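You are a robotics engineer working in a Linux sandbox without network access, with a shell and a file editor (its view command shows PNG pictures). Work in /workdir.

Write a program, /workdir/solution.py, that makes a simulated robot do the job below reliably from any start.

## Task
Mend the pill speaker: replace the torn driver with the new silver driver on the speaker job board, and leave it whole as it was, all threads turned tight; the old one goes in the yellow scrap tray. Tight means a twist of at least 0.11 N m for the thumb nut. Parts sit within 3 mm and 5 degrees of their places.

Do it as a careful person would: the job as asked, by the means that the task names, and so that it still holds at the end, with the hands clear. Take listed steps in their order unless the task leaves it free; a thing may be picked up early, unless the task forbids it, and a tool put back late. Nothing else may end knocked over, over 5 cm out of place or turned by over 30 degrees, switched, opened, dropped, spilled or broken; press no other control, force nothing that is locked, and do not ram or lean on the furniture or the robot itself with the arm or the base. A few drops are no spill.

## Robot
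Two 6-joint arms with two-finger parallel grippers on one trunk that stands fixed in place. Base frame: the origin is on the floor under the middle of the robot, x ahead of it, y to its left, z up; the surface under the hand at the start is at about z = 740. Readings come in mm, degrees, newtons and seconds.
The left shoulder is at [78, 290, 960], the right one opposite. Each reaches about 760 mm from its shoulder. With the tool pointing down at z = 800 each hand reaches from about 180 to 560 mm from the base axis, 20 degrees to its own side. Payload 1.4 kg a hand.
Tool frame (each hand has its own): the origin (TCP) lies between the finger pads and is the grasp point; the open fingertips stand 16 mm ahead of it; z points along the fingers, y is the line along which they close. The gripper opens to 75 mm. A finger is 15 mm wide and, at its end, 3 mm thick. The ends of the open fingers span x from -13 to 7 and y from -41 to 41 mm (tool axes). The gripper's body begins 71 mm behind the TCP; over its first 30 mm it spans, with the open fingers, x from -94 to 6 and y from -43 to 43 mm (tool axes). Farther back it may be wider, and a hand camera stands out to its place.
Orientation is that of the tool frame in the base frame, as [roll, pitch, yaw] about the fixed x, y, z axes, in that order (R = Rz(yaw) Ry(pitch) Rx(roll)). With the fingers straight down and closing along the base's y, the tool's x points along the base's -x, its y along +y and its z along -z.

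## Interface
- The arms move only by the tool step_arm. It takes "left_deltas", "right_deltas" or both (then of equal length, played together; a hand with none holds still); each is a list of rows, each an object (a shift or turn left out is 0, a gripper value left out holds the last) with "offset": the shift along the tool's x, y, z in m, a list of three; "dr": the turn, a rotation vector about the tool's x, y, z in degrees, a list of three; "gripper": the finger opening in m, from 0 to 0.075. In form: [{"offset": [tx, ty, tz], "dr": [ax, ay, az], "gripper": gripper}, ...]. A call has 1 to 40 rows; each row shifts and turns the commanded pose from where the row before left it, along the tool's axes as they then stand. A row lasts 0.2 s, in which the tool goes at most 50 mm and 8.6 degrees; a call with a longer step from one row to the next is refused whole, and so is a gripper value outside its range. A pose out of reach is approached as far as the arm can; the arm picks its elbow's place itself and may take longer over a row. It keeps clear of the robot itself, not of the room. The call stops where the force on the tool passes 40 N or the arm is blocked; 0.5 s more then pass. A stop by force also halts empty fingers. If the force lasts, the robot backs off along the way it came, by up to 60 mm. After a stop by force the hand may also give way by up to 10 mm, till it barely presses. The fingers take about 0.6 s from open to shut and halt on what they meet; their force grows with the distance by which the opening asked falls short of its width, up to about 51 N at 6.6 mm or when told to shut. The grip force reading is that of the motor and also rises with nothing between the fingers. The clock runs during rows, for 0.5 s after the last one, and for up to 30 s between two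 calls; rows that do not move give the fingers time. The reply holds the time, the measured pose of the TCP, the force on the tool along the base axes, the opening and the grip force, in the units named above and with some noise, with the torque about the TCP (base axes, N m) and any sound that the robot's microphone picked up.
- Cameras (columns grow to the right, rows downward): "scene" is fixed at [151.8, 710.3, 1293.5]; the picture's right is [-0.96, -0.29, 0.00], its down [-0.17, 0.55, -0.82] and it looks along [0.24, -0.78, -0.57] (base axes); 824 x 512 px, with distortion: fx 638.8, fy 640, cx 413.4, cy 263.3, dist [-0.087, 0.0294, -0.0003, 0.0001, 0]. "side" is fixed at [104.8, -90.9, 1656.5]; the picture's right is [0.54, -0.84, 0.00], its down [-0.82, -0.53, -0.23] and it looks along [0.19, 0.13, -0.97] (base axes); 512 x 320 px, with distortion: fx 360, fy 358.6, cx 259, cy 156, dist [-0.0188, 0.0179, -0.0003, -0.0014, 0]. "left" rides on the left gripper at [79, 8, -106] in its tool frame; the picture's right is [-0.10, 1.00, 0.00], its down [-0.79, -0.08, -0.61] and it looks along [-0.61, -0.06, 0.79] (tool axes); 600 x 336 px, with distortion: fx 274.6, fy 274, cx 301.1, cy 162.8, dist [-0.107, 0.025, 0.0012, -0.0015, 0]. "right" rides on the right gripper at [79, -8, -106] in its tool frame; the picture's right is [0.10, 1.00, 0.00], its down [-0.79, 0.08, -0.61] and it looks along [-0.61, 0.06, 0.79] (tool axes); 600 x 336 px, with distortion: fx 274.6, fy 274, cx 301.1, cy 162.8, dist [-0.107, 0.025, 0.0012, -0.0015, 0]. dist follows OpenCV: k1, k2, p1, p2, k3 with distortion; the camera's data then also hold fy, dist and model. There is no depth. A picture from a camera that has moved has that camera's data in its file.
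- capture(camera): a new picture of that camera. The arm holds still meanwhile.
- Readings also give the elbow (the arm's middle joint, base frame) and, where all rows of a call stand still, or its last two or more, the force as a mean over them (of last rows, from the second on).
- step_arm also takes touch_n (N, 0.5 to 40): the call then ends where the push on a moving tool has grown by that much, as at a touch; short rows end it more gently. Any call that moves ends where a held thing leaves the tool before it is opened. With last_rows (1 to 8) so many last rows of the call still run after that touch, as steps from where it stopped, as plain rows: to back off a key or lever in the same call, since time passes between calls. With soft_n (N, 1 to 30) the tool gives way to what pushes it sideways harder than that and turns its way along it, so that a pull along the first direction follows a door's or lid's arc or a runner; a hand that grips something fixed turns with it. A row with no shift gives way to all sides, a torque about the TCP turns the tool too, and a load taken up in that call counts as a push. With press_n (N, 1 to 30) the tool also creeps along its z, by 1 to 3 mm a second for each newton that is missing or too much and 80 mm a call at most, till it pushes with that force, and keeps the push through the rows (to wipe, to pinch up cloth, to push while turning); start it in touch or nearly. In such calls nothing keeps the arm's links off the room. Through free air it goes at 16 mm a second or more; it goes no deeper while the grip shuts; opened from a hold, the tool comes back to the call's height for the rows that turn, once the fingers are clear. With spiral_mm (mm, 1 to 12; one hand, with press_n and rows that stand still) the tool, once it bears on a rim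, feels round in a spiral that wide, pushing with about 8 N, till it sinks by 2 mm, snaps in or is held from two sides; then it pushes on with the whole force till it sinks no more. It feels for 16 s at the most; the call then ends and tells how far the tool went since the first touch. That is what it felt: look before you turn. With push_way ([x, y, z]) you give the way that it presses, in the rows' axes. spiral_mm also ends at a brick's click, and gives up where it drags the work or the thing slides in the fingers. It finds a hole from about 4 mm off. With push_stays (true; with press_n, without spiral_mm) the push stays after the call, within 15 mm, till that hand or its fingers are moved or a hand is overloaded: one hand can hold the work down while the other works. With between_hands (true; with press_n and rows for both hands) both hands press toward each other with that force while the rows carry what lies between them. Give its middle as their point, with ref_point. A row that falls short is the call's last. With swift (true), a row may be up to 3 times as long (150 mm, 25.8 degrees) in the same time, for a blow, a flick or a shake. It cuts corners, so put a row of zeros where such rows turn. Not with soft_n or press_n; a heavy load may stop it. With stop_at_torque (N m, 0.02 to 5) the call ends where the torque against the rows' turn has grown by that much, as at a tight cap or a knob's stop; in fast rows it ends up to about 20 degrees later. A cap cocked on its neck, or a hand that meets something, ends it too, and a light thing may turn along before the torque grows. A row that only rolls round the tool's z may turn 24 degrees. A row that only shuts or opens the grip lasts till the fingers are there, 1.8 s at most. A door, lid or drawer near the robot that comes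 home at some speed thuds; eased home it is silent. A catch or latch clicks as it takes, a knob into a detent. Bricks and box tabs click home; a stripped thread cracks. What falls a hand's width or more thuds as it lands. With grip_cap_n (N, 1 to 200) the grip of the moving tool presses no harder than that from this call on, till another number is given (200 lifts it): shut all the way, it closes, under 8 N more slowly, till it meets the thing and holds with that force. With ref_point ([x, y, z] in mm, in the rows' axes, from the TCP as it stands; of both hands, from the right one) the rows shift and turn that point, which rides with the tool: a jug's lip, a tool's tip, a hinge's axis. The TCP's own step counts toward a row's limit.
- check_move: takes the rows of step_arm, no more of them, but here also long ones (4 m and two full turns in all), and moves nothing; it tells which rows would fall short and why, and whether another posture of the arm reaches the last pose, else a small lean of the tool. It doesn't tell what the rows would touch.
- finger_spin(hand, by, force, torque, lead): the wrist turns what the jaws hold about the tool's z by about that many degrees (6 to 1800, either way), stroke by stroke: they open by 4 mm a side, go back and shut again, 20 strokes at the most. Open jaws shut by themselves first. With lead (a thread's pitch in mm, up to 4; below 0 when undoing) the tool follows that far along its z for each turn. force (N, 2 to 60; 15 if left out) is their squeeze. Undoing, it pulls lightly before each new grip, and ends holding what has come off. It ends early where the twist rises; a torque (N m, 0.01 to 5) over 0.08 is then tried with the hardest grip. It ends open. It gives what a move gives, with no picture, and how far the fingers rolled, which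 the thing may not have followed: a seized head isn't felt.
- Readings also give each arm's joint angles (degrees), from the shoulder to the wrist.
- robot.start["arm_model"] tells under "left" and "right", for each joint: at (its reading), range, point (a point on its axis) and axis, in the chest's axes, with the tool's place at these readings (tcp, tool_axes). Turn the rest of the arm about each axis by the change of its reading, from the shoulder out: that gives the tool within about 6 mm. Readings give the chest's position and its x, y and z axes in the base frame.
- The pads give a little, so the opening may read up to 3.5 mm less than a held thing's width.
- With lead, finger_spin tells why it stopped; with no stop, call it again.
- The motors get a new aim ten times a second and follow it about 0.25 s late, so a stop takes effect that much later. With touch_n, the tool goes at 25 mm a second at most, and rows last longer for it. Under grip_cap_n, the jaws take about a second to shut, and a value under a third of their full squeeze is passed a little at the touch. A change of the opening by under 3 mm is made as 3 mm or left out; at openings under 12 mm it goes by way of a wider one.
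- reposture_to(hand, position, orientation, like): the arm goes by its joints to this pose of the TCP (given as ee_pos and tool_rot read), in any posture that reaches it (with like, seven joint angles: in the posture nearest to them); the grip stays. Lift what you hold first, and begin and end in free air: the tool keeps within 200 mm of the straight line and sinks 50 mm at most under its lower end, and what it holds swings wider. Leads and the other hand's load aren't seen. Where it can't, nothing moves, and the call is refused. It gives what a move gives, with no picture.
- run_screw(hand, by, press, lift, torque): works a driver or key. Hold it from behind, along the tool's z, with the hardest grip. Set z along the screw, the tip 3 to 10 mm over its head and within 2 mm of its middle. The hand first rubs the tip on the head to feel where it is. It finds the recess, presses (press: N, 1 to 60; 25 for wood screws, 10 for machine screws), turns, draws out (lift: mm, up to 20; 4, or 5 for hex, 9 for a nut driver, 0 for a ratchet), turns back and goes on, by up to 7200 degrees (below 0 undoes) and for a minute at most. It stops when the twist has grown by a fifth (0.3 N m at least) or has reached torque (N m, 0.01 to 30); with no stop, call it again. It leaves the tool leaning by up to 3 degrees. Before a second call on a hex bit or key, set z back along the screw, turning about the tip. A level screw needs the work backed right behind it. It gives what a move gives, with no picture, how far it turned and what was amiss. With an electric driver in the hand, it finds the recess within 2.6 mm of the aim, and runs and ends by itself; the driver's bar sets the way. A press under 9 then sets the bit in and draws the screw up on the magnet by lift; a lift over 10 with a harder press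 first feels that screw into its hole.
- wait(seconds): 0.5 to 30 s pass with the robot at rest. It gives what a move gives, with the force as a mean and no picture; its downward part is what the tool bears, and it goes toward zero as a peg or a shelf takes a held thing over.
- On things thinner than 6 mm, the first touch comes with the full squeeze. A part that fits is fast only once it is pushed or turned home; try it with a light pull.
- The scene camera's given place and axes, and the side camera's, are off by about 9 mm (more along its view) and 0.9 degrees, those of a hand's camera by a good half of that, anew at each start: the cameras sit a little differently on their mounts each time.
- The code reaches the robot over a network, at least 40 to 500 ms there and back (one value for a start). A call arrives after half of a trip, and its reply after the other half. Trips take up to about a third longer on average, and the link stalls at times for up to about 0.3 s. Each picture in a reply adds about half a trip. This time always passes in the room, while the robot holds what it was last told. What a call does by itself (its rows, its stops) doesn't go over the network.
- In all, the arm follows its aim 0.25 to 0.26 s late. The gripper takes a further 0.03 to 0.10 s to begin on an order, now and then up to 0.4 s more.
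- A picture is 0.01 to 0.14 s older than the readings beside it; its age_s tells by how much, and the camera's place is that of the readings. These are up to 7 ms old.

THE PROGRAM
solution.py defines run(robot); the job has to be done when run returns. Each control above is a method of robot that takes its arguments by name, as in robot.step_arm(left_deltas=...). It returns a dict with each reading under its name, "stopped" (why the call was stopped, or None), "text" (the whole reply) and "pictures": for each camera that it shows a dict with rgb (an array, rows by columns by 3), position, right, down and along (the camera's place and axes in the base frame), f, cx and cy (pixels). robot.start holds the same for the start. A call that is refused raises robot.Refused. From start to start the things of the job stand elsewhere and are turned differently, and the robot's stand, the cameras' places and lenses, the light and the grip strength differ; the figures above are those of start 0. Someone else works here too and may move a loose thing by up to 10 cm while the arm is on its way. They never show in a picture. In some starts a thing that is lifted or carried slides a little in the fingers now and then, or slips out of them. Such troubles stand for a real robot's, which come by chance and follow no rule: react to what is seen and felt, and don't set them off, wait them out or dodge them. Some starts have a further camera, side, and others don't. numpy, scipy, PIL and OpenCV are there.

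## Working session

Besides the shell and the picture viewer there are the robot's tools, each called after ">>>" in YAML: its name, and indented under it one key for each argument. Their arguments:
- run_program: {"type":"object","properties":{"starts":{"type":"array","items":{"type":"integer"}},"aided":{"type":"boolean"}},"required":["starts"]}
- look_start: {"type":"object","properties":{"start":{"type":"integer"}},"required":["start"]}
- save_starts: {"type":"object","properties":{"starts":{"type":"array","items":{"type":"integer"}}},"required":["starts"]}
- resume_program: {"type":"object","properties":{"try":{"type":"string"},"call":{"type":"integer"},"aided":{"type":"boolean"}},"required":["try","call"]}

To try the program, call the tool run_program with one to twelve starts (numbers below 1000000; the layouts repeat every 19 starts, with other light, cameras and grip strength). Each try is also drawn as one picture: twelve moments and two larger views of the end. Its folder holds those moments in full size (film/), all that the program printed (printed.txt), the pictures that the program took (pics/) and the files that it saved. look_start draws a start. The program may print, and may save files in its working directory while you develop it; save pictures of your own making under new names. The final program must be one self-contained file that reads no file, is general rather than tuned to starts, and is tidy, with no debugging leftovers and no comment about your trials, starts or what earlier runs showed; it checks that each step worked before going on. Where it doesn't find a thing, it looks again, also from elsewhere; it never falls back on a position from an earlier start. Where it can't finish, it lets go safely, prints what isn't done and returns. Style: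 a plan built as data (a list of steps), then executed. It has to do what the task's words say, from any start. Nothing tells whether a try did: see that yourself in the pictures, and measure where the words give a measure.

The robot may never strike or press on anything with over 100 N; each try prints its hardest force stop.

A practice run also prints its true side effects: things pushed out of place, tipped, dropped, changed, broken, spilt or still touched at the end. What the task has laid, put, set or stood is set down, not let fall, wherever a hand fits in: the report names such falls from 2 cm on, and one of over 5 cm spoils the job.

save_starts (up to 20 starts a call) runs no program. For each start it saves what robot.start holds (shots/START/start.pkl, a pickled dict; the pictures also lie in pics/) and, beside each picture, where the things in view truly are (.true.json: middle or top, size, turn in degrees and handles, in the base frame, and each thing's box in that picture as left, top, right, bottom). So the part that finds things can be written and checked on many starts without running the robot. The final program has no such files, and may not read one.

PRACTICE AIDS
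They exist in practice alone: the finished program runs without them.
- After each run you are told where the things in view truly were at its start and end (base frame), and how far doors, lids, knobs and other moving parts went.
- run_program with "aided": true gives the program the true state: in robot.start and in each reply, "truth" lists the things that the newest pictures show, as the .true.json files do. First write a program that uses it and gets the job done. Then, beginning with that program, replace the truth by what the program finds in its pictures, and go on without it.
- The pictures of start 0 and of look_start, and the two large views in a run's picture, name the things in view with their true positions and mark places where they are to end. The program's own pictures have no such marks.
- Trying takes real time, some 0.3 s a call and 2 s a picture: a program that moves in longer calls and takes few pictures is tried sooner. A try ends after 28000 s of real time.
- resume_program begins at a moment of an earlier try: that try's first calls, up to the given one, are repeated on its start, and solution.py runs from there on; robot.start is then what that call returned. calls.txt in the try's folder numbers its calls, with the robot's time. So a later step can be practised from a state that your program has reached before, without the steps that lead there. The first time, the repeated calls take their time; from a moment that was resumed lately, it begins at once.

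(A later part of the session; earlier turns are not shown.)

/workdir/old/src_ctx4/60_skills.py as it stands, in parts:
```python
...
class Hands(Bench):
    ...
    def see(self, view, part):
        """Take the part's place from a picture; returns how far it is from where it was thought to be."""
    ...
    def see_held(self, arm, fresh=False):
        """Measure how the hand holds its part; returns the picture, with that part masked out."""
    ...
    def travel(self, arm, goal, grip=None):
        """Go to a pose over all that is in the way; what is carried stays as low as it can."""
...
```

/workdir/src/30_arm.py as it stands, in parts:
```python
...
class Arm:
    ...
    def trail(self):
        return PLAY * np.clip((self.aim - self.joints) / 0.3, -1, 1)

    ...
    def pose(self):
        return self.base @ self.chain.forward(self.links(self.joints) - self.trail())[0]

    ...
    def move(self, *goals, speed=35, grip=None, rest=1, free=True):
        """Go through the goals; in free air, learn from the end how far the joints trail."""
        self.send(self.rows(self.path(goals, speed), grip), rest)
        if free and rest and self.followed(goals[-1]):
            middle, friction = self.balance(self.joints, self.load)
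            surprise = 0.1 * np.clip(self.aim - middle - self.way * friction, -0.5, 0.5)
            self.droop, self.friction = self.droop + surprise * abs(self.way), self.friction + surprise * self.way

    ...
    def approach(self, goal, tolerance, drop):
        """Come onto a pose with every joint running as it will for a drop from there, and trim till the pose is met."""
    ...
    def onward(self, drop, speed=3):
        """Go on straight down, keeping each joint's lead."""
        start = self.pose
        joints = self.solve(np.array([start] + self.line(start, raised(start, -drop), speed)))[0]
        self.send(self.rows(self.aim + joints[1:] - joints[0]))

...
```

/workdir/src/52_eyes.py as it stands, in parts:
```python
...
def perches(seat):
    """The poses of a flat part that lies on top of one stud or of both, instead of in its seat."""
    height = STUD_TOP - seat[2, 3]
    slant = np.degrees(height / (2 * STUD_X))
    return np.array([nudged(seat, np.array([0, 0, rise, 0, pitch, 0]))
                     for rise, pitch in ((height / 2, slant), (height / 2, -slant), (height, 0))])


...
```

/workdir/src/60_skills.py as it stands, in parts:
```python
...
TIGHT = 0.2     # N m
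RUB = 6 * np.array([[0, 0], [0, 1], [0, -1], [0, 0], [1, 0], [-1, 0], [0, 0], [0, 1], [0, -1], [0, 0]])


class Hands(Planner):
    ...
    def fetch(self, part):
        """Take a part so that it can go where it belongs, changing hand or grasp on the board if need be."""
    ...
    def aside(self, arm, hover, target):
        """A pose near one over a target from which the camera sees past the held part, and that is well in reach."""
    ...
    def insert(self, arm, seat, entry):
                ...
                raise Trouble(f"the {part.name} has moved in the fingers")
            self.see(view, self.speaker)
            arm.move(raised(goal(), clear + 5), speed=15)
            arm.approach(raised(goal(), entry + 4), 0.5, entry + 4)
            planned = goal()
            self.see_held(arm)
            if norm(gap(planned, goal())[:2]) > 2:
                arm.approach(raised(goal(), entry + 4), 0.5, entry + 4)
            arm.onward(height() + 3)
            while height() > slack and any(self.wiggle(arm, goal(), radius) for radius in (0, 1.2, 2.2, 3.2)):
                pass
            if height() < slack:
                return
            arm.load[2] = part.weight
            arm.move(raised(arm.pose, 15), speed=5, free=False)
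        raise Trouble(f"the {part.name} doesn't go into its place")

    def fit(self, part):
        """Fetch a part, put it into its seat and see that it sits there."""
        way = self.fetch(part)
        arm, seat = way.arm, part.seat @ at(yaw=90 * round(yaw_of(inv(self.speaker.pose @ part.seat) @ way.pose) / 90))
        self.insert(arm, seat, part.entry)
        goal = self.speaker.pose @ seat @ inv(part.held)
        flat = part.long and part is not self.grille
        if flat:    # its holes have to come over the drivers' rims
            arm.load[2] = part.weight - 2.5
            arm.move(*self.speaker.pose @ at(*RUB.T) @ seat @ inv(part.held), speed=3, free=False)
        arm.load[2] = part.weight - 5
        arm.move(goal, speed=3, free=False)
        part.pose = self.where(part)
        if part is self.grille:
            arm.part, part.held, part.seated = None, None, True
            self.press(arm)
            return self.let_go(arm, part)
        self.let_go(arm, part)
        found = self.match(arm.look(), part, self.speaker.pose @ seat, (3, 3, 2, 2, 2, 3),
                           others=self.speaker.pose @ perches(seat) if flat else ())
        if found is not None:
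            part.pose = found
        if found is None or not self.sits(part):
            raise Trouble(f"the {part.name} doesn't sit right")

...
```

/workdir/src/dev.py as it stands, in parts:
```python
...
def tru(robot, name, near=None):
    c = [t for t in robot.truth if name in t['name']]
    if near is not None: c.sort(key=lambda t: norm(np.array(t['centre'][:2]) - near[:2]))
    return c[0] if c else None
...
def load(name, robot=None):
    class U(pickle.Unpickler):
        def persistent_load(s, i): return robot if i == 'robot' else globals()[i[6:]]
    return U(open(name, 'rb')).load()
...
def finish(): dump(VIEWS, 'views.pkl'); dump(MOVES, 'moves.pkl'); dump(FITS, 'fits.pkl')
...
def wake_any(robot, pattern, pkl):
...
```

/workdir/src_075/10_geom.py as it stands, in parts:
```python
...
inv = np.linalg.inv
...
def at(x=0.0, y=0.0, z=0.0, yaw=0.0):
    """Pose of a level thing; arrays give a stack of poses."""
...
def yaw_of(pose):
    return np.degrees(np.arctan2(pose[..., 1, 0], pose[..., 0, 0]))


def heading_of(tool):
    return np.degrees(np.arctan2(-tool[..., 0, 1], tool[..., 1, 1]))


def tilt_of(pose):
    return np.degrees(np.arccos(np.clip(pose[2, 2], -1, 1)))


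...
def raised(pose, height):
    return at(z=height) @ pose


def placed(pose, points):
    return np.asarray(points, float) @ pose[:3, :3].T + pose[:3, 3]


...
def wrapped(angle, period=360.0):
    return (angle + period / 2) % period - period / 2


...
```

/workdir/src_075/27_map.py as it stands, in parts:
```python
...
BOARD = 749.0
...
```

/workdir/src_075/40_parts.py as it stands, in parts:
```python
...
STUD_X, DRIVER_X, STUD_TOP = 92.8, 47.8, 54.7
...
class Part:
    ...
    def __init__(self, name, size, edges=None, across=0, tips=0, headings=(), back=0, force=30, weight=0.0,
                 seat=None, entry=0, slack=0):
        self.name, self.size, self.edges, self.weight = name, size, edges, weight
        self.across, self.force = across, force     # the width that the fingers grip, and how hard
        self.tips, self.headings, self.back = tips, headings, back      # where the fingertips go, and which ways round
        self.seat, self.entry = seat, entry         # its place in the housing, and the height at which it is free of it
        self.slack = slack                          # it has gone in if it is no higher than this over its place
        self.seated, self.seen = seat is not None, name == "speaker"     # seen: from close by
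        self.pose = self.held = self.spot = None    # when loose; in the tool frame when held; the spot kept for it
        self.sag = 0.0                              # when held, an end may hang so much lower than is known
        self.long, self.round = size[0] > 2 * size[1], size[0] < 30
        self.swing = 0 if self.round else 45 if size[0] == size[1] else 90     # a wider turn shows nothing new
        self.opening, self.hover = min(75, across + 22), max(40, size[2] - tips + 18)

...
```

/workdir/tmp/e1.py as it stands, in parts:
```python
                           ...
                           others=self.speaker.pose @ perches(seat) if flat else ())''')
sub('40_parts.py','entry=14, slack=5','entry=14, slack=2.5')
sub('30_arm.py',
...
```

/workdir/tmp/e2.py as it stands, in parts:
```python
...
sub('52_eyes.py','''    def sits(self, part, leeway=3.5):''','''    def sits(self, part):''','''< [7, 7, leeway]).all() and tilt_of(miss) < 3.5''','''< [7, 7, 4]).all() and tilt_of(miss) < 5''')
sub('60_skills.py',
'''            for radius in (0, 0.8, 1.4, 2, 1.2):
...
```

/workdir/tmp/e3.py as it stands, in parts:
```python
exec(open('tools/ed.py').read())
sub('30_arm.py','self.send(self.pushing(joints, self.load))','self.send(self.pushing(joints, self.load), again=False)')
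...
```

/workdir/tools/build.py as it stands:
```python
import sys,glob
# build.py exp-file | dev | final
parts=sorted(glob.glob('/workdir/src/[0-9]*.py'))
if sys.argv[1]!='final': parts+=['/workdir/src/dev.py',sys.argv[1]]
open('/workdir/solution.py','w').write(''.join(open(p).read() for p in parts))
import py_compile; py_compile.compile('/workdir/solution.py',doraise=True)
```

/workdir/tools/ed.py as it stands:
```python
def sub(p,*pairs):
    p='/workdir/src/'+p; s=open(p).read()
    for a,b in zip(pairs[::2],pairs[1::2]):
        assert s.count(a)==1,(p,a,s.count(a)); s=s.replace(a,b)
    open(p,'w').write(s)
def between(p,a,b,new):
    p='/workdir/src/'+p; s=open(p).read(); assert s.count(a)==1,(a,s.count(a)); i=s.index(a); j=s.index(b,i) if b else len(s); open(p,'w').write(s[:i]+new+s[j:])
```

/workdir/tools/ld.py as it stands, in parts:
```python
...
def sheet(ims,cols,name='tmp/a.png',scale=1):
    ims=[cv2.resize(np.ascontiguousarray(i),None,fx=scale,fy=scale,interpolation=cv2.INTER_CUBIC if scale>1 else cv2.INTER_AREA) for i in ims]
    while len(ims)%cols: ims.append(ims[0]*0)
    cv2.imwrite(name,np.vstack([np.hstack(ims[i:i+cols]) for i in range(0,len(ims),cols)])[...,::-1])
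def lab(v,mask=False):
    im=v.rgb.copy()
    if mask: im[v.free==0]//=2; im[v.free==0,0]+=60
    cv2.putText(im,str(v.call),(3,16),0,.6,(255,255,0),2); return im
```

```bash
cd /workdir && cat tools/ld.py && cat src/dev.py && cat src/25_fit.py
```

```text
import glob
for f in sorted(glob.glob('/workdir/src/[0-9]*.py'))+['/workdir/src/dev.py']: exec(compile(open(f).read(),f,'exec'))
np.set_printoptions(precision=2)
def sheet(ims,cols,name='tmp/a.png',scale=1):
    ims=[cv2.resize(np.ascontiguousarray(i),None,fx=scale,fy=scale,interpolation=cv2.INTER_CUBIC if scale>1 else cv2.INTER_AREA) for i in ims]
    while len(ims)%cols: ims.append(ims[0]*0)
    cv2.imwrite(name,np.vstack([np.hstack(ims[i:i+cols]) for i in range(0,len(ims),cols)])[...,::-1])
def lab(v,mask=False):
    im=v.rgb.copy()
    if mask: im[v.free==0]//=2; im[v.free==0,0]+=60
    cv2.putText(im,str(v.call),(3,16),0,.6,(255,255,0),2); return im


# ---------------------------------------------------------------- development only
import pickle, io, zlib, traceback, sys, time as _time, builtins
np.set_printoptions(precision=1, suppress=True, linewidth=200)
LOGF = None
def log(*a):
    global LOGF
    if LOGF is None: LOGF = open('log.txt', 'w')
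    builtins.print(*a, file=LOGF, flush=True)
class Proxy:
    def __init__(s, robot, calls=0):
        s.r, s.start, s.Refused, s.calls, s.log, s.truth, s.time, s.last = robot, robot.start, robot.Refused, calls, [], {}, 0, robot.start
        s.keep(robot.start)
    def keep(s, rep):
        s.time = rep.get('time', s.time)
        if 'left_ee_pos' in rep: s.last = rep
        if rep.get('truth') is not None: s.truth = rep['truth']
    def __getattr__(s, name):
        if name.startswith('__') or name == 'r': raise AttributeError(name)
        f = getattr(s.r, name)
        def call(**kw):
            s.calls += 1
            rep = f(**kw); s.keep(rep)
            if name not in ('capture', 'check_move') and (rep.get('stopped') or extra(rep)): log('   !', s.calls, name, rep.get('stopped'), extra(rep))
            return rep
        return call
def extra(rep): return [l for l in rep['text'].split('\n') if l and not l.startswith(('right_', 'chest', 'left_', 'time', 'stops so')) and 'joints allow' not in l]
VIEWS, MOVES, FITS = [], [], []
_look = Arm.look
def look(self):
    v = _look(self); v.call = self.robot.calls; v.truth = self.robot.truth; v.width = self.width
    d = {k: x for k, x in v.__dict__.items() if k not in ('log', 'rgb', 'free')}
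    d['png'] = cv2.imencode('.png', v.rgb)[1]; d['bits'] = np.packbits(v.free)
    VIEWS.append(d); return v
Arm.look = look
def tru(robot, name, near=None):
    c = [t for t in robot.truth if name in t['name']]
    if near is not None: c.sort(key=lambda t: norm(np.array(t['centre'][:2]) - near[:2]))
    return c[0] if c else None
def short(t): return '%s %s %s %s' % (t['name'].split()[-1] if 'driver' != t['name'].split()[-1] else t['name'][:4], [round(x, 1) for x in t['centre']], round(t['yaw'], 1), t.get('tilt'))
def tr(robot, *only):
    log('    T:', '; '.join(short(t) for t in robot.truth if any(o in t['name'] for o in only)))
def dump(o, name):
    class Q(pickle.Pickler):
        def persistent_id(s, x):
            if isinstance(x, Proxy): return 'robot'
            if isinstance(x, type) and globals().get(x.__name__) is x and x.__name__ not in ('Rotation', 'cKDTree'): return 'class ' + x.__name__
    with open(name, 'wb') as f: Q(f).dump(o)
def load(name, robot=None):
    class U(pickle.Unpickler):
        def persistent_load(s, i): return robot if i == 'robot' else globals()[i[6:]]
    return U(open(name, 'rb')).load()
def views(run):
    out = []
    for d in load('/workdir/runs/%s/views.pkl' % run):
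        v = View.__new__(View); v.__dict__ = d
        if 'png' in d: v.rgb = cv2.imdecode(d['png'], 1); v.free = np.unpackbits(d['bits'])[:336 * 600].reshape(336, 600)
        out.append(v)
    return out
View.__getattr__ = lambda s, n: s.__dict__.setdefault('log', np.log(s.rgb.astype(np.float32) + 30)) if n == 'log' else object.__getattribute__(s, n)
def drawn(v, pose, solids, im=None, k=3, colour=(255, 0, 255)):
    if im is None: im = cv2.resize(v.rgb, None, fx=k, fy=k, interpolation=cv2.INTER_CUBIC)
    for s in solids:
        px = outline(v, pose, s)[1]
        for p, ok in zip(px, v.shows(px)):
            if ok: cv2.circle(im, tuple(np.round((p + .5) * k - .5).astype(int).tolist()), 1 if k > 1.9 else 0, colour, -1)
    return im
def crop(im, v, point, half=60, k=3):
    c = (v.pixels(point) * k).astype(int); h = half * k
    return np.pad(im, ((2 * h, 2 * h), (2 * h, 2 * h), (0, 0)))[max(c[1] + h, 0):max(c[1] + h, 0) + 2 * h, max(c[0] + h, 0):max(c[0] + h, 0) + 2 * h]
_send = Arm.send
def send(self, rows, rest=1, **o):
    q0 = self.joints
    try: return _send(self, rows, rest, **o)
    finally:
        r = self.robot.last
        MOVES.append(dict(arm=self.side, call=self.robot.calls, t=self.robot.time, q0=q0, q=self.joints, aim=self.aim, way=getattr(self, 'way', None), n=len(rows), rest=rest, o=o, F=r[self.side + '_contact_force'], M=r[self.side + '_moment'], w=self.width, f=r[self.side + '_finger_force'], stop=r.get('stopped'), pose=self.pose, friction=self.friction, droop=self.droop,
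                          who='/'.join(f.name for f in traceback.extract_stack()[-6:-1] if f.name not in ('attempt', 'run', 'traced', 'move'))))
Arm.send = send
_fit_shape, LAST, ALL = fit_shape, [None, 0], []
def fit_shape(*a, **k):
    LAST[:] = _fit_shape(*a, **k); ALL[:] = ALL[-3:] + [tuple(LAST)]; return tuple(LAST)
_match = Eyes.match
def match(self, view, part, guess, *a, **k):
    LAST[:] = None, 0
    pose = _match(self, view, part, guess, *a, **k)
    if isinstance(self.robot, Proxy):
        holes = self.shows_holes(part); got = pose if holes or pose is not None else LAST[0]; LAST[1] = next((g for p, g in ALL if p is pose), LAST[1]); ALL.clear()
        FITS.append(dict(call=view.call, name=part.name, guess=guess, pose=got, edges=[Edge(slab(230, 58, 29, part.size[2]))] if holes else self.edges(part), agree=LAST[1], free=np.packbits(view.free), a=a, k=k))
        log('      c%d %s %s%s %s' % (view.call, view.arm[0], part.name, ' (held)' if part.held is not None else '', 'NONE' if pose is None else ''), *([] if got is None else [got[:3, 3], '%.1f' % yaw_of(got), 'd', gap(guess, got), 'ag %.2f' % LAST[1]]))
    return pose
Eyes.match = match
def trace(cls, *names):
    for name in names:
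        def wrap(f, name=name):
            def traced(self, *a, **k):
                if not isinstance(self.robot, Proxy): return f(self, *a, **k)
                t0 = _time.process_time()
                what = [x.name if isinstance(x, Part) else x.side if isinstance(x, Arm) else '%s ease %.0f' % (x.arm.side, x.ease) if isinstance(x, Way) else '%s %.0f' % (x[:3, 3], yaw_of(x)) for x in a if isinstance(x, (Part, Arm, Way)) or isinstance(x, np.ndarray) and x.shape == (4, 4)]
                log('  %s c%d t%.0f' % (name, self.robot.calls, self.robot.time), *what)
                r = f(self, *a, **k)
                if name in ('search', 'reallot'): log('    ->', r, 'cpu %.1f' % (_time.process_time() - t0), *([a[0].pose[:3, 3], '%.0f' % yaw_of(a[0].pose)] if a else []))
                if name == 'choose_place': log('    ->', r[:2, 3], '%.0f' % yaw_of(r), 'worker', self.worker.side, 'holder', self.holder and self.holder.side, 'cpu %.1f' % (_time.process_time() - t0))
                if name in ('put', 'fit', 'screw', 'press_home', 'unscrew'): tr(self.robot, 'nut', 'driver', 'plate', 'housing', 'grille')
                return r
            return traced
        setattr(cls, name, wrap(getattr(cls, name)))
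trace(Hands, 'pick', 'put', 'insert', 'fit', 'pull_grille', 'press_home', 'unscrew', 'screw', 'start_nut', 'comes_off', 'choose_place', 'search', 'survey', 'reallot', 'learn_arms')
trace(Job, 'regroup')
_wiggle = Hands.wiggle
def wiggle(arm, middle, radius):
    z = arm.pose[2, 3]; r = _wiggle(arm, middle, radius); log('      c%d wiggle %.1f dz %.1f h %.1f' % (arm.robot.calls, radius, arm.pose[2, 3] - z, arm.pose[2, 3] - middle[2, 3])); return r
Hands.wiggle = staticmethod(wiggle)
_reset = Arm.reset
def reset(self):
    if not self.unsure: log('      c%d reset %s lag' % (self.robot.calls, self.side), self.aim - self.balance(self.joints, self.load)[0])
    _reset(self)
Arm.reset = reset
_calibrate = Eyes.calibrate
def calibrate(self):
    r = _calibrate(self)
    if isinstance(self.robot, Proxy): log('      c%d cal %s n%d worst %.1f' % (self.robot.calls, self.sightings[-1][0][0], len(self.sightings), r), self.stands[-1])
    return r
Eyes.calibrate = calibrate
def finish(): dump(VIEWS, 'views.pkl'); dump(MOVES, 'moves.pkl'); dump(FITS, 'fits.pkl')
def mark(b, name):
    dump(b, name + '.pkl'); log('==== %s call %d t %.0f cpu %.0f' % (name, b.robot.calls, b.robot.time, _time.process_time()))
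_init = Trouble.__init__
def trouble_init(self, *a):
    _init(self, *a)
    if LOGF: log('   TROUBLE', *a, ' @', '/'.join('%s:%d' % (f.name, f.lineno) for f in traceback.extract_stack()[-9:-1] if f.name not in ('attempt', 'run', 'traced', 'steps')))
Trouble.__init__ = trouble_init
def steps(job, first=0, last=99, tries=6):
    try:
        for index, (words, action, *names) in list(enumerate(PLAN))[first:last]:
            mark(job, 's%02d' % index); log('#', words)
            if not job.attempt(action, *[job.parts[n] for n in names], tries=tries):
                print('FAILED at', index, words, 'call', job.robot.calls)
                return False
            finish()
        print('DONE call', job.robot.calls, 't', job.robot.time)
    except Exception:
        log(traceback.format_exc()); print(traceback.format_exc()[-400:])
    finally:
        mark(job, 'end'); finish()
def wake_any(robot, pattern, pkl):
    import glob, re
    found = []
    for f in glob.glob('/workdir/runs/%s/log.txt' % pattern):
        m = re.search(r'==== %s call (\d+) t (\d+)' % pkl, open(f).read())
        if m:
            run = f.split('/')[-2]; b = load('/workdir/runs/%s/%s.pkl' % (run, pkl), None)
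            d = abs(float(m[2]) - robot.start.get('time', float(m[2])))
            for side, p in robot.start['pictures'].items():
                if side in ('left', 'right'):
                    a = getattr(b, side); d += norm((a.chain.forward(a.joints)[0] @ a.given_mount)[:3, 3] - p['position'])
            found.append((d, run, int(m[1])))
    d, run, call = min(found); print('woke', run, call, round(d, 1))
    return wake(robot, run, pkl, call)
def wake(robot, run, pkl, call):
    robot = Proxy(robot, call); b = load('/workdir/runs/%s/%s.pkl' % (run, pkl), robot)
    b.__dict__.setdefault('horizon', 655)
    for a in b.arms: a.__dict__.setdefault('former_aim', a.aim)
    for k, q in make_parts().items(): b.parts[k].edges = q.edges; b.parts[k].slack = q.slack; b.parts[k].__dict__.setdefault('sag', 0.0)
    if 'left_ee_pos' in robot.start:
        for a in b.arms: a.note(robot.start)
    return b
_push_both = Bench.push_both
def push_both(self, joints, forces):
    try: return _push_both(self, joints, forces)
    finally:
        if isinstance(self.robot, Proxy): log('      c%d push' % self.robot.calls, *['%s F%s at %s w%.1f' % (a.side[0], f, gap(a.base @ a.chain.forward(a.links(joints[a]))[0], a.pose), a.width) for a, f in forces.items()])
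Bench.push_both = push_both
_stance = Hands.stance
def stance(self, holder, frame):
    r = _stance(self, holder, frame); log('      stance', r[0][0, 3], r[2]); return r
Hands.stance = stance


# ---------------------------------------------------------------- fitting shapes to pictures

def disc(radius, z, x=0.0, y=0.0):
    angles = np.linspace(0, 2 * np.pi, 32, endpoint=False) + np.pi / 32
    return np.c_[x + radius * np.cos(angles), y + radius * np.sin(angles), np.full(32, float(z))]


def slab(length, width, radius, z):
    """A level rectangle with rounded corners."""
    points = disc(radius, z)
    points[:, :2] += np.sign(points[:, :2]) * [length / 2 - radius, width / 2 - radius]
    return points


class Edge:
    """The outline of a convex solid, and the colour that rises on the way out of it (None: any change).

    With side 1 or -1, only the part that faces the camera or faces away from it shows."""

    def __init__(self, solid, colour=None, side=0):
        self.solid, self.colour, self.side = solid, colour, side


def outline(view, pose, edge):
    """Points about 3 pixels apart on an edge, their pixels and the outward normals."""
    solid = edge.solid
    local = placed(inv(view.pose) @ pose, solid)
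    flat = local[:, :2] / np.maximum(local[:, 2:], 5) * view.lens[0, 0]
    order = cv2.convexHull(flat.astype(np.float32), returnPoints=False)[:, 0]
    order = np.r_[order, order[0]]
    run = np.r_[0, np.cumsum(norm(np.diff(flat[order], axis=0), axis=1))]
    stops = np.linspace(0, run[-1], int(np.clip(run[-1] / 3, 10, 200)), endpoint=False)
    points, ahead = (np.array([np.interp(stops + step, run, column) for column in solid[order].T]).T
                     for step in (0, 0.3))
    pixels = view.pixels(placed(pose, points))
    along = view.pixels(placed(pose, ahead)) - pixels
    normals = along[:, ::-1] * [1, -1] / (norm(along, axis=1)[:, None] + 1e-9)
    facing = ((view.pixels(placed(pose, points - [0, 0, 1])) - pixels) * normals).sum(1)
    keep = facing * edge.side >= 0.3 * abs(edge.side)
    return points[keep], pixels[keep], normals[keep]


def seek_shape(view, guess, edges, span, swing, allowed=None):
    """The pose, up to span mm and swing degrees from a guess, that has most of its edges on the picture's."""
    step = 0.6 if span < 20 else 1.5
    plane = guess @ at(z=max(np.median(edge.solid[:, 2]) for edge in edges))
    spots, ways, colours = [], [], []
    for edge in edges:
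        _, pixels, normals = outline(view, guess, edge)
        keep = view.shows(pixels) | (span >= 20)
        if keep.sum() > 1:
            pixels, normals = pixels[keep][::2], normals[keep][::2]
            spots.append(view.on_plane(pixels, plane) @ [1, 1j])
            along = view.on_plane(pixels + normals[:, ::-1] * [-0.2, 0.2], plane) @ [1, 1j] - spots[-1]
            ways.append(np.angle(along * 1j))
            colours += [edge.colour] * len(pixels)
    if not spots or abs(np.concatenate(spots)).max() > 200:
        return guess, 0.0
    spots, ways = np.concatenate(spots) / step, np.concatenate(ways)
    rim, half = int(abs(spots).max()) + 2, int(span / step)
    flat, shown = view.from_above(plane, (rim + half) * step, (rim + half) * step, step)
    slope = [ndi.gaussian_filter(flat, (1.2, 1.2, 0), order=order) * 1.2 for order in ((1, 0, 0), (0, 1, 0))]
    shown, strengths, best = ndi.binary_erosion(shown, iterations=3), {}, (guess, -1.0)

    def strength(colour, way):
        if (id(colour), way) not in strengths:
            cos, sin = np.cos(way * np.pi / 12), np.sin(way * np.pi / 12)
            across, along = slope[0] * cos + slope[1] * sin, slope[1] * cos - slope[0] * sin
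            across, along = (norm(part, axis=2) / 3 ** 0.5 if colour is None else part @ colour
                             for part in (across, along))
            rise = np.maximum(across - abs(along), 0)
            strengths[id(colour), way] = np.where(shown, rise / (rise + 0.04), 0.12).astype(np.float32)
        return strengths[id(colour), way]

    turns = int(np.radians(swing) * rim / 1.5)
    for turn in np.radians(swing) * np.arange(-turns, turns + 1) / max(turns, 1):
        score = np.zeros((2 * half + 1, 2 * half + 1), np.float32)
        for spot, way, colour in zip(spots * np.exp(1j * turn), np.round((ways + turn) * 12 / np.pi) % 24, colours):
            i, j = rim + round(spot.real), rim + round(spot.imag)
            score += strength(colour, way)[i:i + 2 * half + 1, j:j + 2 * half + 1]
        if allowed is not None:
            score *= allowed
        i, j = np.unravel_index(score.argmax(), score.shape)
        if score[i, j] / len(spots) > best[1]:
            best = guess @ at((i - half) * step, (j - half) * step, 0, np.degrees(turn)), score[i, j] / len(spots)
    return best


def fit_shape(view, start, edges, spread, reach=3):
    """Move a pose till the edges lie on the picture's own; returns it and the share of edges that agree.

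    spread tells how far the pose may be off along and about its own axes."""
    state, pose, agree = np.zeros(6 + len(edges)), start, 0.0

    def moved(values):
        return start @ nudged(np.eye(4), values[:6] * spread)

    for reach in [size for size in (12, 8, 5, 3, 2, 1.5, 1.5) if size <= reach]:
        slopes, misses, total = [], [], 0
        poses = [moved(state[:6] + step) for step in 0.01 * np.eye(6)]
        for k, edge in enumerate(edges):
            points, pixels, normals = outline(view, pose, edge)
            if not len(points):
                continue
            swell = 0.4 * np.eye(len(edges))[k]
            pixels = pixels + normals * (swell @ state[6:])
            offset, height = rises(view, edge.colour, pixels, normals, reach)
            shown = view.shows(pixels)
            good = shown & (height > 0.015) & view.shows(pixels + normals * offset[:, None])
            before = view.pixels(placed(pose, points[good]))
            shifts = [((view.pixels(placed(other, points[good])) - before) * normals[good]).sum(1) / 0.01
                      for other in poses]
            slopes.append(np.c_[np.array(shifts).T, np.tile(swell, (good.sum(), 1))])
            misses.append(offset[good])
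            total += shown.sum()
        slope, miss = np.vstack(slopes), np.concatenate(misses)
        if len(miss) < 10:
            return pose, 0.0
        step = 0 * state
        for scale in np.geomspace(reach, max(0.7, reach / 5), 5):
            weight = min(1, 100 / len(miss)) / max(1, reach / 4) / (1 + ((miss - slope @ step) / scale) ** 2) ** 2
            step = np.linalg.solve(slope.T * weight @ slope + np.eye(len(state)), slope.T @ (weight * miss) - state)
        state = state + step
        pose, agree = moved(state), (abs(miss - slope @ step) < 0.8).sum() / max(total, 25)
    return pose, agree
```

```bash
cd /workdir && cat > tools/t53.py <<'E'
exec(open('tools/ld.py').read())
np.set_printoptions(precision=1,suppress=True,linewidth=200)
for run,h1,sp,h2,v1,v2,drop in load('tmp/pre.pkl'):
    if h1['name']!='gasket': continue
    S=sp['pose']
    def rel(P):
        m=inv(S)@P; return np.r_[m[:3,3], wrapped(yaw_of(m),180)]
    a=rel(v2.tool@inv(v1.tool)@h1['pose']); b=rel(h2['pose'])
    g=[t for t in v2.truth if 'gasket' in t['name']]; h=[t for t in v2.truth if 'housing' in t['name']]
    T=''
    if g and h:
        H=at(*h[0]['centre'],h[0]['yaw']); G=at(*g[0]['centre'],g[0]['yaw'])
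        if abs(wrapped(h[0]['yaw']-yaw_of(S)))>90: H=H@at(yaw=180)
        m=inv(H)@G; T=np.r_[m[:3,3], wrapped(yaw_of(m),180)]
    print(run,v2.call,v2.arm[0],'drop %.0f'%drop,'hd %.0f'%wrapped(heading_of(v2.tool)-yaw_of(S)),a,b,'T',T,'ag %.2f %.2f %.2f'%(h1['agree'],sp['agree'],h2['agree']))
print(g,h)
E
python tools/t53.py
```

```text
072_start20 403 l drop 20 hd -0 [-0.2 -0.5 59.5  0.1] [ 0.5 -0.4 58.4 -0. ] T [ 0.3 -1.  32.   0. ] ag 0.56 0.74 0.73
072_start20 433 l drop 2 hd -0 [-0.1  0.6 57.5  0. ] [ 0.9  0.6 55.3 -0.1] T [ 1.9  0.6 30.   1. ] ag 0.61 0.71 0.78
072_start20 448 l drop 3 hd -0 [-0.2  0.  58.5  0.1] [ 0.3  0.2 56.7 -0.1] T [ 2.2 -0.4 32.   1. ] ag 0.59 0.75 0.73
072_start20 485 l drop 21 hd 0 [-0.9 -1.  60.4 -0. ] [ 0.2 -0.8 58.7 -0.1] T [ 1.2 -0.7 34.   0. ] ag 0.60 0.72 0.71
074_start36 400 l drop 20 hd 0 [ 0.4  0.3 58.5  0.1] [ 0.6 -0.2 57.9  0.4] T [ 0.2 -1.  33.   0. ] ag 0.66 0.87 0.71
075_start38 371 l drop 19 hd -180 [-0.5 -0.2 57.  -0.1] [-0.2 -0.4 56.9 -0.1] T [-1.  -0.2 31.   1. ] ag 0.80 0.77 0.87
075_start42 376 l drop 13 hd 180 [ 0.7 -0.1 59.3 -0.2] [ 2.  -0.3 59.6 -0.3] T [ 1. -1. 33. -1.] ag 0.69 0.75 0.84
075_start42 409 l drop 3 hd 180 [ 0.8 -0.5 58.5  0. ] [ 1.9 -0.5 59.1  0. ] T [ 2. -1. 33. -1.] ag 0.69 0.77 0.80
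075_start42 452 l drop 21 hd -180 [-0.2 -0.6 59.1 -0.1] [ 0.4 -0.6 59.7 -0.1] T [ 1.  0. 34.  0.] ag 0.72 0.79 0.79
075_start44 375 l drop 11 hd -0 [-0.7  0.5 58.   0.1] [-1.7  0.6 57.7  0. ] T [-0.3  1.  32.   0. ] ag 0.68 0.73 0.79
075_start45 354 l drop 12 hd -180 [ 0.6 -0.7 59.7  0.1] [ 1.5 -1.  58.1  0.3] T [-0.1  1.  32.   1. ] ag 0.77 0.75 0.86
075_start46 364 l drop 22 hd -180 [-0.2 -0.2 59.2  0. ] [-0.5 -0.2 58.7 -0.1] T [-1.2  0.7 34.   0. ] ag 0.94 0.77 0.84
075_start47 392 l drop 23 hd -180 [-1.3 -1.4 60.4 -0. ] [-0.5 -1.6 60.5 -0.2] T [-0.7 -1.2 35.   0. ] ag 0.82 0.80 0.80
075_start49 378 l drop 13 hd -180 [-0.6  0.3 58.  -0. ] [ 0.4  0.  58.5 -0.1] T [ 0.  2. 33.  1.] ag 0.77 0.76 0.85
075_start49 391 l drop 12 hd -180 [ 0.2  0.4 57.9  0.1] [-0.1  0.3 57.7  0. ] T [ 0.  2. 33.  1.] ag 0.94 0.74 0.83
075_start53 374 l drop 14 hd -180 [-0.4 -0.2 59.   0.1] [ 0.6  0.  59.   0.1] T [-0.  2. 34.  0.] ag 0.74 0.80 0.87
075_start56 361 l drop 3 hd 180 [ 0.1 -1.2 59.3  0.1] [-0.4 -1.  58.2 -0.4] T [-2.  1. 32.  0.] ag 0.63 0.66 0.68
075_start56 394 l drop 13 hd 1 [-0.  -0.1 58.8  0. ] [ 0.6 -0.5 57.6  1. ] T [ 1. -0. 33.  1.] ag 0.61 0.74 0.71
076_start47 385 l drop 21 hd -179 [ 0.4  0.2 59.4  0.1] [ 0.7  0.1 58.8  0.1] T [ 1.   0.2 34.   0. ] ag 0.77 0.76 0.84
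076_start47 411 l drop 20 hd -180 [-0.7  0.4 57.  -0. ] [ 0.5  0.2 57.8 -0.1] T [-0.2  1.  32.   0. ] ag 0.79 0.76 0.87
076_start47 436 l drop 12 hd -180 [ 0.1  0.1 58.7  0.1] [ 1.3 -0.2 59.7 -0. ] T [ 0.7  1.2 34.   1. ] ag 0.81 0.79 0.87
076_start47 450 l drop 7 hd 180 [ 0.6 -0.5 57.6 -0.1] [ 2.7 -1.  60.3 -0.5] T [ 1.9  0.5 35.   0. ] ag 0.79 0.81 0.84
076_start47 472 l drop 15 hd 180 [-1.1 -0.3 57.5  0.3] [-0.2 -0.6 58.7 -0. ] T [-0.7  2.9 34.   0. ] ag 0.68 0.82 0.83
076_start47 488 l drop 12 hd -180 [-0.1  1.5 57.   0.1] [-0.5  1.6 56.4  0.1] T [ 0.2  3.2 32.   0. ] ag 0.96 0.78 0.81
076_start47 561 l drop 8 hd -180 [ 0.8 -0.1 60.4  0.1] [ 2.1 -0.4 61.9 -0. ] T [ 1.7  1.5 36.   0. ] ag 0.85 0.81 0.85
076_start47 604 l drop 13 hd -180 [-1.6  1.2 57.5 -0.1] [-0.5  1.  58.5 -0.3] T [-0.7  2.9 33.   1. ] ag 0.83 0.77 0.86
076_start47 619 l drop 21 hd -180 [-0.8 -0.5 57.9 -0.1] [ 1.7 -0.7 61.  -0.1] T [ 0.5  2.2 35.   1. ] ag 0.74 0.75 0.86
076_start47 650 l drop 14 hd 180 [ 0.7  0.4 58.  -0.2] [ 1.8  0.3 59.  -0.4] T [ 0.5  2.2 33.   0. ] ag 0.82 0.76 0.86
[{'name': 'driver gasket', 'centre': [390.0, 71.0, 809.0], 'size': [212.0, 50.0, 5.0], 'yaw': -104.0, 'tilt': 1, 'foot_top_z': [805.0, 814.0]}] [{'name': 'pill speaker housing', 'centre': [392.0, 70.0, 776.0], 'size': [230.0, 58.0, 55.0], 'yaw': -104.0, 'tilt': 0, 'foot_top_z': [749.0, 804.0]}]
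```

```bash
cd /workdir && cat > tools/t54.py <<'E'
exec(open('tools/ld.py').read())
np.set_printoptions(precision=1,suppress=True,linewidth=200)
ims=[]
for run,h1,sp,h2,v1,v2,drop in load('tmp/pre.pkl'):
    if h1['name']!='gasket': continue
    S=sp['pose']; R=at(yaw=heading_of(v2.tool))[:3,:3]
    def T(v,n): return np.array([t for t in v.truth if n in t['name']][0]['centre'])
    vis=(placed(h1['pose'],[0,0,2.5])-placed(S,[0,0,27.4]))-(T(v1,'gasket')-T(v1,'housing'))
    mot=(placed(v2.tool@inv(v1.tool)@h1['pose'],[0,0,2.5])-placed(h1['pose'],[0,0,2.5]))-(T(v2,'gasket')-T(v1,'gasket'))
    print(run,v2.call,'drop %2.0f'%drop,'side %3.0f'%((v1.tool[:3,3]-v2.tool[:3,3])@R)[1],'trail1 %.2f %.2f'%(v1.trail[0],v2.trail[0]),'vis',vis@R,'mot',mot@R,'Sz %.1f'%(S[2,3]-BOARD), 'abs', (placed(S,[0,0,27.4])-T(v1,'housing'))@R)
    if len(ims)<4 and v2.call in(378,374): ims+=[lab(v1),lab(v2)]
sheet(ims,2,scale=1.3)
E
python tools/t54.py
```

```text
072_start20 403 drop 20 side  63 trail1 0.02 0.17 vis [-0.6 -0.2  2.5] mot [0.3 0.6 0.1] Sz -1.9 abs [ 0.7  0.1 -1.5]
072_start20 433 drop  2 side  62 trail1 -0.04 0.17 vis [-1.5  0.3  3.1] mot [-0.4 -0.3 -0.4] Sz -1.2 abs [ 2.6  0.4 -0.8]
072_start20 448 drop  3 side  64 trail1 -0.02 0.17 vis [-0.1 -0.1  3.4] mot [-2.2  0.5 -1.8] Sz -1.1 abs [ 2.8 -0.1 -0.7]
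072_start20 485 drop 21 side  62 trail1 -0.05 0.17 vis [-0.3 -0.3  2.8] mot [-1.6  0.1 -1.3] Sz -1.4 abs [ 2.4  0.6 -1. ]
074_start36 400 drop 20 side -61 trail1 0.14 0.17 vis [0.  0.5 0.7] mot [ 0.2  0.7 -0.1] Sz -0.2 abs [-1.8  1.4  0.2]
075_start38 371 drop 19 side -63 trail1 -0.17 0.17 vis [ 0.1 -0.2  0.7] mot [-0.5  0.2  0.4] Sz -0.3 abs [-0.   1.1  0.1]
075_start42 376 drop 13 side  61 trail1 -0.17 0.17 vis [ 0.1 -1.   0.5] mot [0.4 0.2 0.9] Sz -0.8 abs [-2.8 -0.4 -0.4]
075_start42 409 drop  3 side  61 trail1 -0.13 0.16 vis [ 0.4 -1.1  0.6] mot [1.  0.7 0. ] Sz -0.7 abs [-3.1 -0.2 -0.3]
075_start42 452 drop 21 side  60 trail1 -0.17 0.17 vis [0.1 0.2 0.2] mot [ 1.2  0.5 -0. ] Sz -0.5 abs [-2.8 -1.7 -0.1]
075_start44 375 drop 11 side  63 trail1 0.17 0.17 vis [ 0.7 -0.7  0.9] mot [-1.   0.2  0.2] Sz -1.2 abs [ 1.  -1.  -0.8]
075_start45 354 drop 12 side -64 trail1 -0.03 0.09 vis [-0.   0.9  1.5] mot [-0.6  0.7  1.2] Sz -0.3 abs [ 2.5 -1.3  0.1]
075_start46 364 drop 22 side -63 trail1 0.17 0.17 vis [-0.4  1.4  1.1] mot [-0.5 -0.5 -0.9] Sz -0.7 abs [ 0.8  0.4 -0.3]
075_start47 392 drop 23 side -65 trail1 -0.17 0.17 vis [ 0.2 -0.1  0.7] mot [ 0.4  0.3 -0.2] Sz -0.5 abs [-0.5 -1.4 -0.1]
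075_start49 378 drop 13 side -62 trail1 0.08 0.15 vis [0.6 1.1 1.1] mot [ 0.1  0.5 -1. ] Sz -0.8 abs [ 0.6 -0.7 -0.4]
075_start49 391 drop 12 side -63 trail1 0.12 0.17 vis [0.2 0.9 1.3] mot [-0.3  0.6 -1.2] Sz -0.6 abs [ 0.4 -0.4 -0.2]
075_start53 374 drop 14 side -62 trail1 0.17 0.17 vis [ 0.   2.  -0.2] mot [0.4 0.2 0.3] Sz -0.6 abs [ 0.1 -0.8 -0.2]
075_start56 361 drop  3 side -64 trail1 -0.15 0.17 vis [-2.   2.1  2.7] mot [-0.   0.1 -0.3] Sz -0.7 abs [ 1.4 -1.3 -0.3]
075_start56 394 drop 13 side -60 trail1 -0.12 0.17 vis [0.1 0.3 0.9] mot [-1.  -0.4  0.1] Sz -0.5 abs [-0.6  1.2 -0.1]
076_start47 385 drop 21 side -62 trail1 -0.10 0.17 vis [0.2 0.5 0.7] mot [ 0.4 -0.4 -0.2] Sz -0.4 abs [-0.9 -0.7  0. ]
076_start47 411 drop 20 side -64 trail1 0.17 0.17 vis [1.1 0.4 0.2] mot [-0.6  0.2 -0.2] Sz -0.7 abs [-0.8 -1.3 -0.3]
076_start47 436 drop 12 side -63 trail1 0.17 0.17 vis [ 0.5  2.  -0.7] mot [ 0.2 -0.9  0.5] Sz -0.6 abs [-0.8 -2.5 -0.2]
076_start47 450 drop  7 side -63 trail1 0.12 0.17 vis [ 1.7  1.4 -2.3] mot [-0.4 -0.5  0.1] Sz -0.4 abs [-0.8 -2.4 -0. ]
076_start47 472 drop 15 side -64 trail1 0.02 0.16 vis [ 0.6  2.1 -2.2] mot [-0.2  1.   0.8] Sz -0.4 abs [ 0.5 -3.6  0. ]
076_start47 488 drop 12 side -60 trail1 0.17 0.15 vis [-0.7  1.7  0.3] mot [ 1.1 -0.1 -0.3] Sz -0.5 abs [-0.6 -2.3 -0.1]
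076_start47 561 drop  8 side -64 trail1 -0.12 0.15 vis [ 1.6  1.8 -0.9] mot [-0.7 -0.4  0.5] Sz -0.6 abs [-1.1 -2.7 -0.2]
076_start47 604 drop 13 side -64 trail1 -0.06 -0.16 vis [1.  2.2 0.2] mot [-0.  -0.5 -0.7] Sz -0.8 abs [ 0.5 -3.7 -0.4]
076_start47 619 drop 21 side -64 trail1 -0.05 0.02 vis [ 1.8  1.7 -2.6] mot [-0.4  0.8  0.7] Sz -0.8 abs [ 0.6 -3.7 -0.4]
076_start47 650 drop 14 side -65 trail1 -0.14 0.03 vis [ 0.5  0.8 -0.1] mot [-0.7  0.9  0.2] Sz -0.7 abs [ 1.  -3.3 -0.3]
```

View /workdir/tmp/a.png

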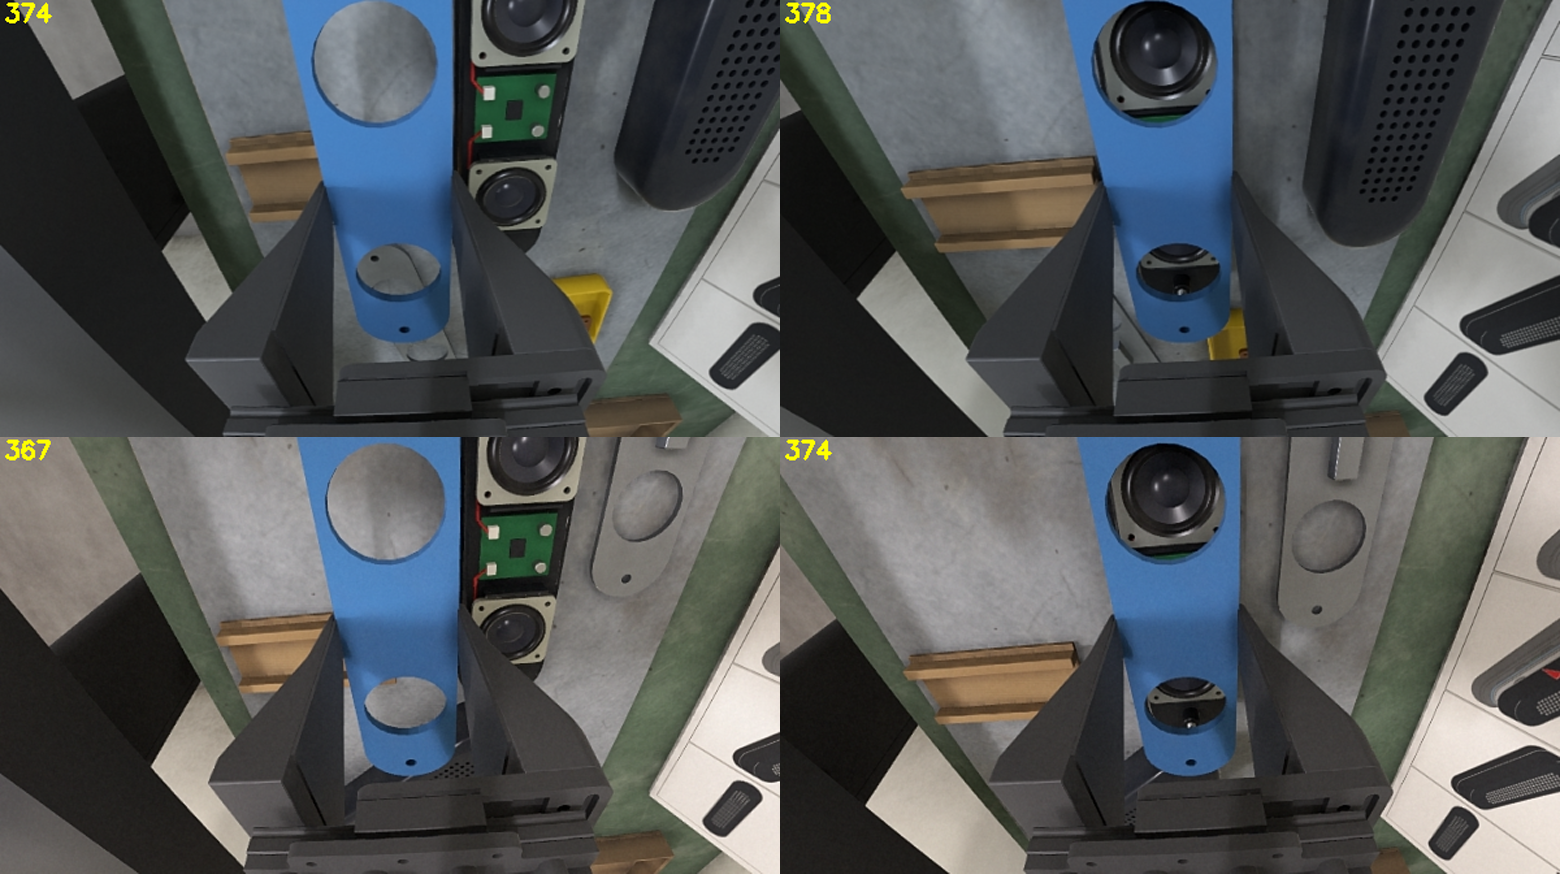

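```bash
cd /workdir
python - <<'E'
exec(open('tools/ed.py').read())
sub('60_skills.py','''RUB = 6 * np.array([[0, 0], [0, 1], [0, -1], [0, 0], [1, 0], [-1, 0], [0, 0], [0, 1], [0, -1], [0, 0]])
''','''

def shimmy(radius, drop):
    """Poses that sink slowly while they circle twice and quickly swing to and fro."""
    angles = np.linspace(0, 4 * np.pi, 33)
    radii = radius * np.minimum(1, np.minimum(angles, angles[::-1]))
    return at(radii * np.cos(angles), radii * np.sin(angles), -drop * angles / angles[-1], 1.6 * np.sin(4 * angles))
''','''            arm.onward(height() + 3)
            while''','''            if part.flat:   # its holes have to find both studs before it tips in the fingers
                arm.onward(height() - entry + 3)
                arm.move(*raised(goal() @ part.held, entry - 3) @ shimmy(2.5, 4) @ inv(part.held), speed=6, free=False)
                arm.move(raised(goal(), -3), speed=3, free=False)
            else:
                arm.onward(height() + 3)
            while''','''        flat = part.long and part is not self.grille
        if flat:    # its holes have to come over the drivers' rims
            arm.load[2] = part.weight - 2.5
            arm.move(*self.speaker.pose @ at(*RUB.T) @ seat @ inv(part.held), speed=3, free=False)
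''','','perches(seat) if flat else','perches(seat) if part.flat else')
sub('40_parts.py','self.long, self.round = size[0] > 2 * size[1], size[0] < 30','self.long, self.round, self.flat = size[0] > 2 * size[1], size[0] < 30, size[0] > 10 * size[2]')
sub('dev.py',"b.parts[k].slack = q.slack;","b.parts[k].slack = q.slack; b.parts[k].flat = q.flat;")
E
cat > exp/e37.py <<'E'
def run(robot):
    b = wake_any(robot, '075*', 's12'); part = b.parts['gasket']; self = b
    way = b.fetch(part)
    arm, seat = way.arm, part.seat @ at(yaw=90 * round(yaw_of(inv(self.speaker.pose @ part.seat) @ way.pose) / 90))
    entry = part.entry; clear = max(entry + 8, STUD_TOP + 12 - seat[2, 3]); rng = np.random.default_rng(1)
    B = at()
    def goal(): return self.speaker.pose @ B @ seat @ inv(part.held)
    def height(): return arm.pose[2, 3] - goal()[2, 3]
    for k in range(12):
        a = k * 2.4; B = at(1.8 * np.cos(a), 1.8 * np.sin(a), 0, rng.normal() * 0.3)
        self.travel(arm, self.aside(arm, raised(goal(), clear), (self.speaker.pose @ seat)[:3, 3]))
        view, shown = self.see_held(arm)
        self.see(view, self.speaker)
        arm.move(raised(goal(), clear + 5), speed=15)
        arm.approach(raised(goal(), entry + 4), 1, entry + 4)
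        self.see_held(arm)
        g, h = tru(b.robot, 'gasket'), tru(b.robot, 'housing'); T = None
        if g and h:
            m = inv(at(*h['centre'], h['yaw'])) @ at(*g['centre'], g['yaw']); T = np.r_[m[:3, 3], wrapped(yaw_of(m), 180), g['tilt']]
        arm.onward(height() - entry + 3); h1 = height()
        arm.move(*raised(goal() @ part.held, entry - 3) @ shimmy(2.5, 4) @ inv(part.held), speed=6, free=False); h2 = height()
        arm.move(raised(goal(), -3), speed=3, free=False)
        print(k, 'T', T, 'h %.1f %.1f %.1f' % (h1, h2, height()), 'lean %.1f' % tilt_of(-arm.pose))
        arm.move(raised(goal(), entry + 10), speed=5, free=False)
    finish()
E
python tools/build.py exp/e37.py
```

```text
(no output)
```

>>> resume_program:
  try: "075_start47"
  call: 370
  aided: true

```text
start 47: the program ran to its end; ended at 1189 s after 136 calls; force stops 0; side effects: pill gasket is still touched; picture: runs/077_start47/film.png
truly, at the start (base frame, mm): pill speaker housing middle [418.0, 62.0, 776.0], turned -98.0 degrees; silver driver middle [407.0, 256.0, 762.0], turned 23.0 degrees; pill speaker grille middle [418.0, 62.0, 790.0], turned -98.0 degrees; yellow scrap tray top [266.0, -34.0, 753.0], turned 62.0 degrees; scrap tray middle [266.0, -34.0, 759.0], turned -118.0 degrees; speaker job board middle [308.0, 98.0, 744.0], turned -92.0 degrees; parts rest middle [213.0, 102.0, 756.0], turned -92.0 degrees; solder reel middle [181.0, -290.0, 754.0], turned -85.0 degrees; speaker leaflet middle [629.0, 17.0, 873.0], turned -91.0 degrees; wooden caddy middle [421.0, -380.0, 762.0], turned -90.0 degrees; solder reel middle [181.0, -376.0, 754.0], turned -94.0 degrees; blue cloth middle [597.0, 434.0, 762.0], its own corners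 [[616.0, 372.0, 741.0], [536.0, 341.0, 758.0], [568.0, 497.0, 741.0], [738.0, 389.0, 760.0]], 19% lying open
truly, at the end (base frame, mm): pill speaker housing middle [396.0, 68.0, 776.0], turned -104.0 degrees; silver driver middle [408.0, 115.0, 775.0], turned 76.0 degrees; silver driver middle [384.0, 21.0, 775.0], turned -104.0 degrees; driver gasket middle [391.0, 69.0, 817.0], turned -104.0 degrees; clamp plate middle [356.0, 390.0, 755.0], turned -1.0 degrees; thumb nut middle [436.0, 320.0, 754.0], turned 63.0 degrees; thumb nut middle [377.0, 320.0, 754.0], turned 11.0 degrees; pill speaker grille middle [312.0, 228.0, 768.0], turned -91.0 degrees; torn driver middle [267.0, -35.0, 766.0], turned 152.0 degrees; yellow scrap tray top [266.0, -34.0, 753.0], turned 62.0 degrees; speaker job board middle [308.0, 98.0, 744.0], turned -92.0 degrees; scrap tray middle [266.0, -34.0, 759.0], turned -118.0 degrees; parts rest middle [213.0, 102.0, 756.0], turned -92.0 degrees; solder reel middle [181.0, -290.0, 754.0], turned -85.0 degrees; solder reel middle [181.0, -376.0, 754.0], turned -94.0 degrees; speaker leaflet middle [629.0, 17.0, 873.0], turned -91.0 degrees
woke 075_start47 370 0.8
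0 T [-2.4  1.5 34.   0.   1. ] h 19.5 19.5 18.1 lean 0.6
1 T [ 0.7 -2.9 34.   0.   1. ] h 19.2 19.1 17.3 lean 0.9
2 T [ 1.9  0.5 34.   0.   2. ] h 20.5 9.1 2.0 lean 1.3
3 T [-1.5 -2.4 34.  -1.   1. ] h 18.9 18.7 17.4 lean 2.1
4 T [ 1.5 -1.7 35.   0.   1. ] h 19.8 9.3 1.4 lean 2.4
5 T [-4.1  0.  32.   0.   1. ] h 19.1 9.8 1.2 lean 3.4
6 T [-0.5 -2.2 35.  -1.   1. ] h 17.5 12.0 2.2 lean 4.1
7 T [-1.5  1.7 37.   0.   1. ] h 14.4 12.0 1.4 lean 3.7
8 T [-2.2 -3.6 34.   0.   0. ] h 18.8 11.5 0.4 lean 3.8
9 T [ 1.7 -2.7 35.   0.   1. ] h 19.3 18.7 17.4 lean 4.3
10 T [-1.7 -1.5 34.   0.   1. ] h 17.4 11.7 0.6 lean 4.9
11 T [-0.2 -3.2 34.   0.   1. ] h 19.1 15.7 8.3 lean 5.3
```

```bash
cd /workdir && python - <<'E'
exec(open('tools/ed.py').read())
sub('60_skills.py','''    """Poses that sink slowly while they circle twice and quickly swing to and fro."""
    angles = np.linspace(0, 4 * np.pi, 33)
    radii = radius * np.minimum(1, np.minimum(angles, angles[::-1]))
''','''    """Poses that sink slowly while they spiral outward and quickly swing to and fro."""
    angles = np.linspace(0, 6 * np.pi, 49)
    radii = radius * np.minimum(np.sqrt(angles / angles[-1]), angles[::-1])
''','shimmy(2.5, 4)','shimmy(4.5, 3)')
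E
sed -i 's/shimmy(2.5, 4)/shimmy(4.5, 3)/' exp/e37.py; python tools/build.py exp/e37.py
```

```text
(no output)
```

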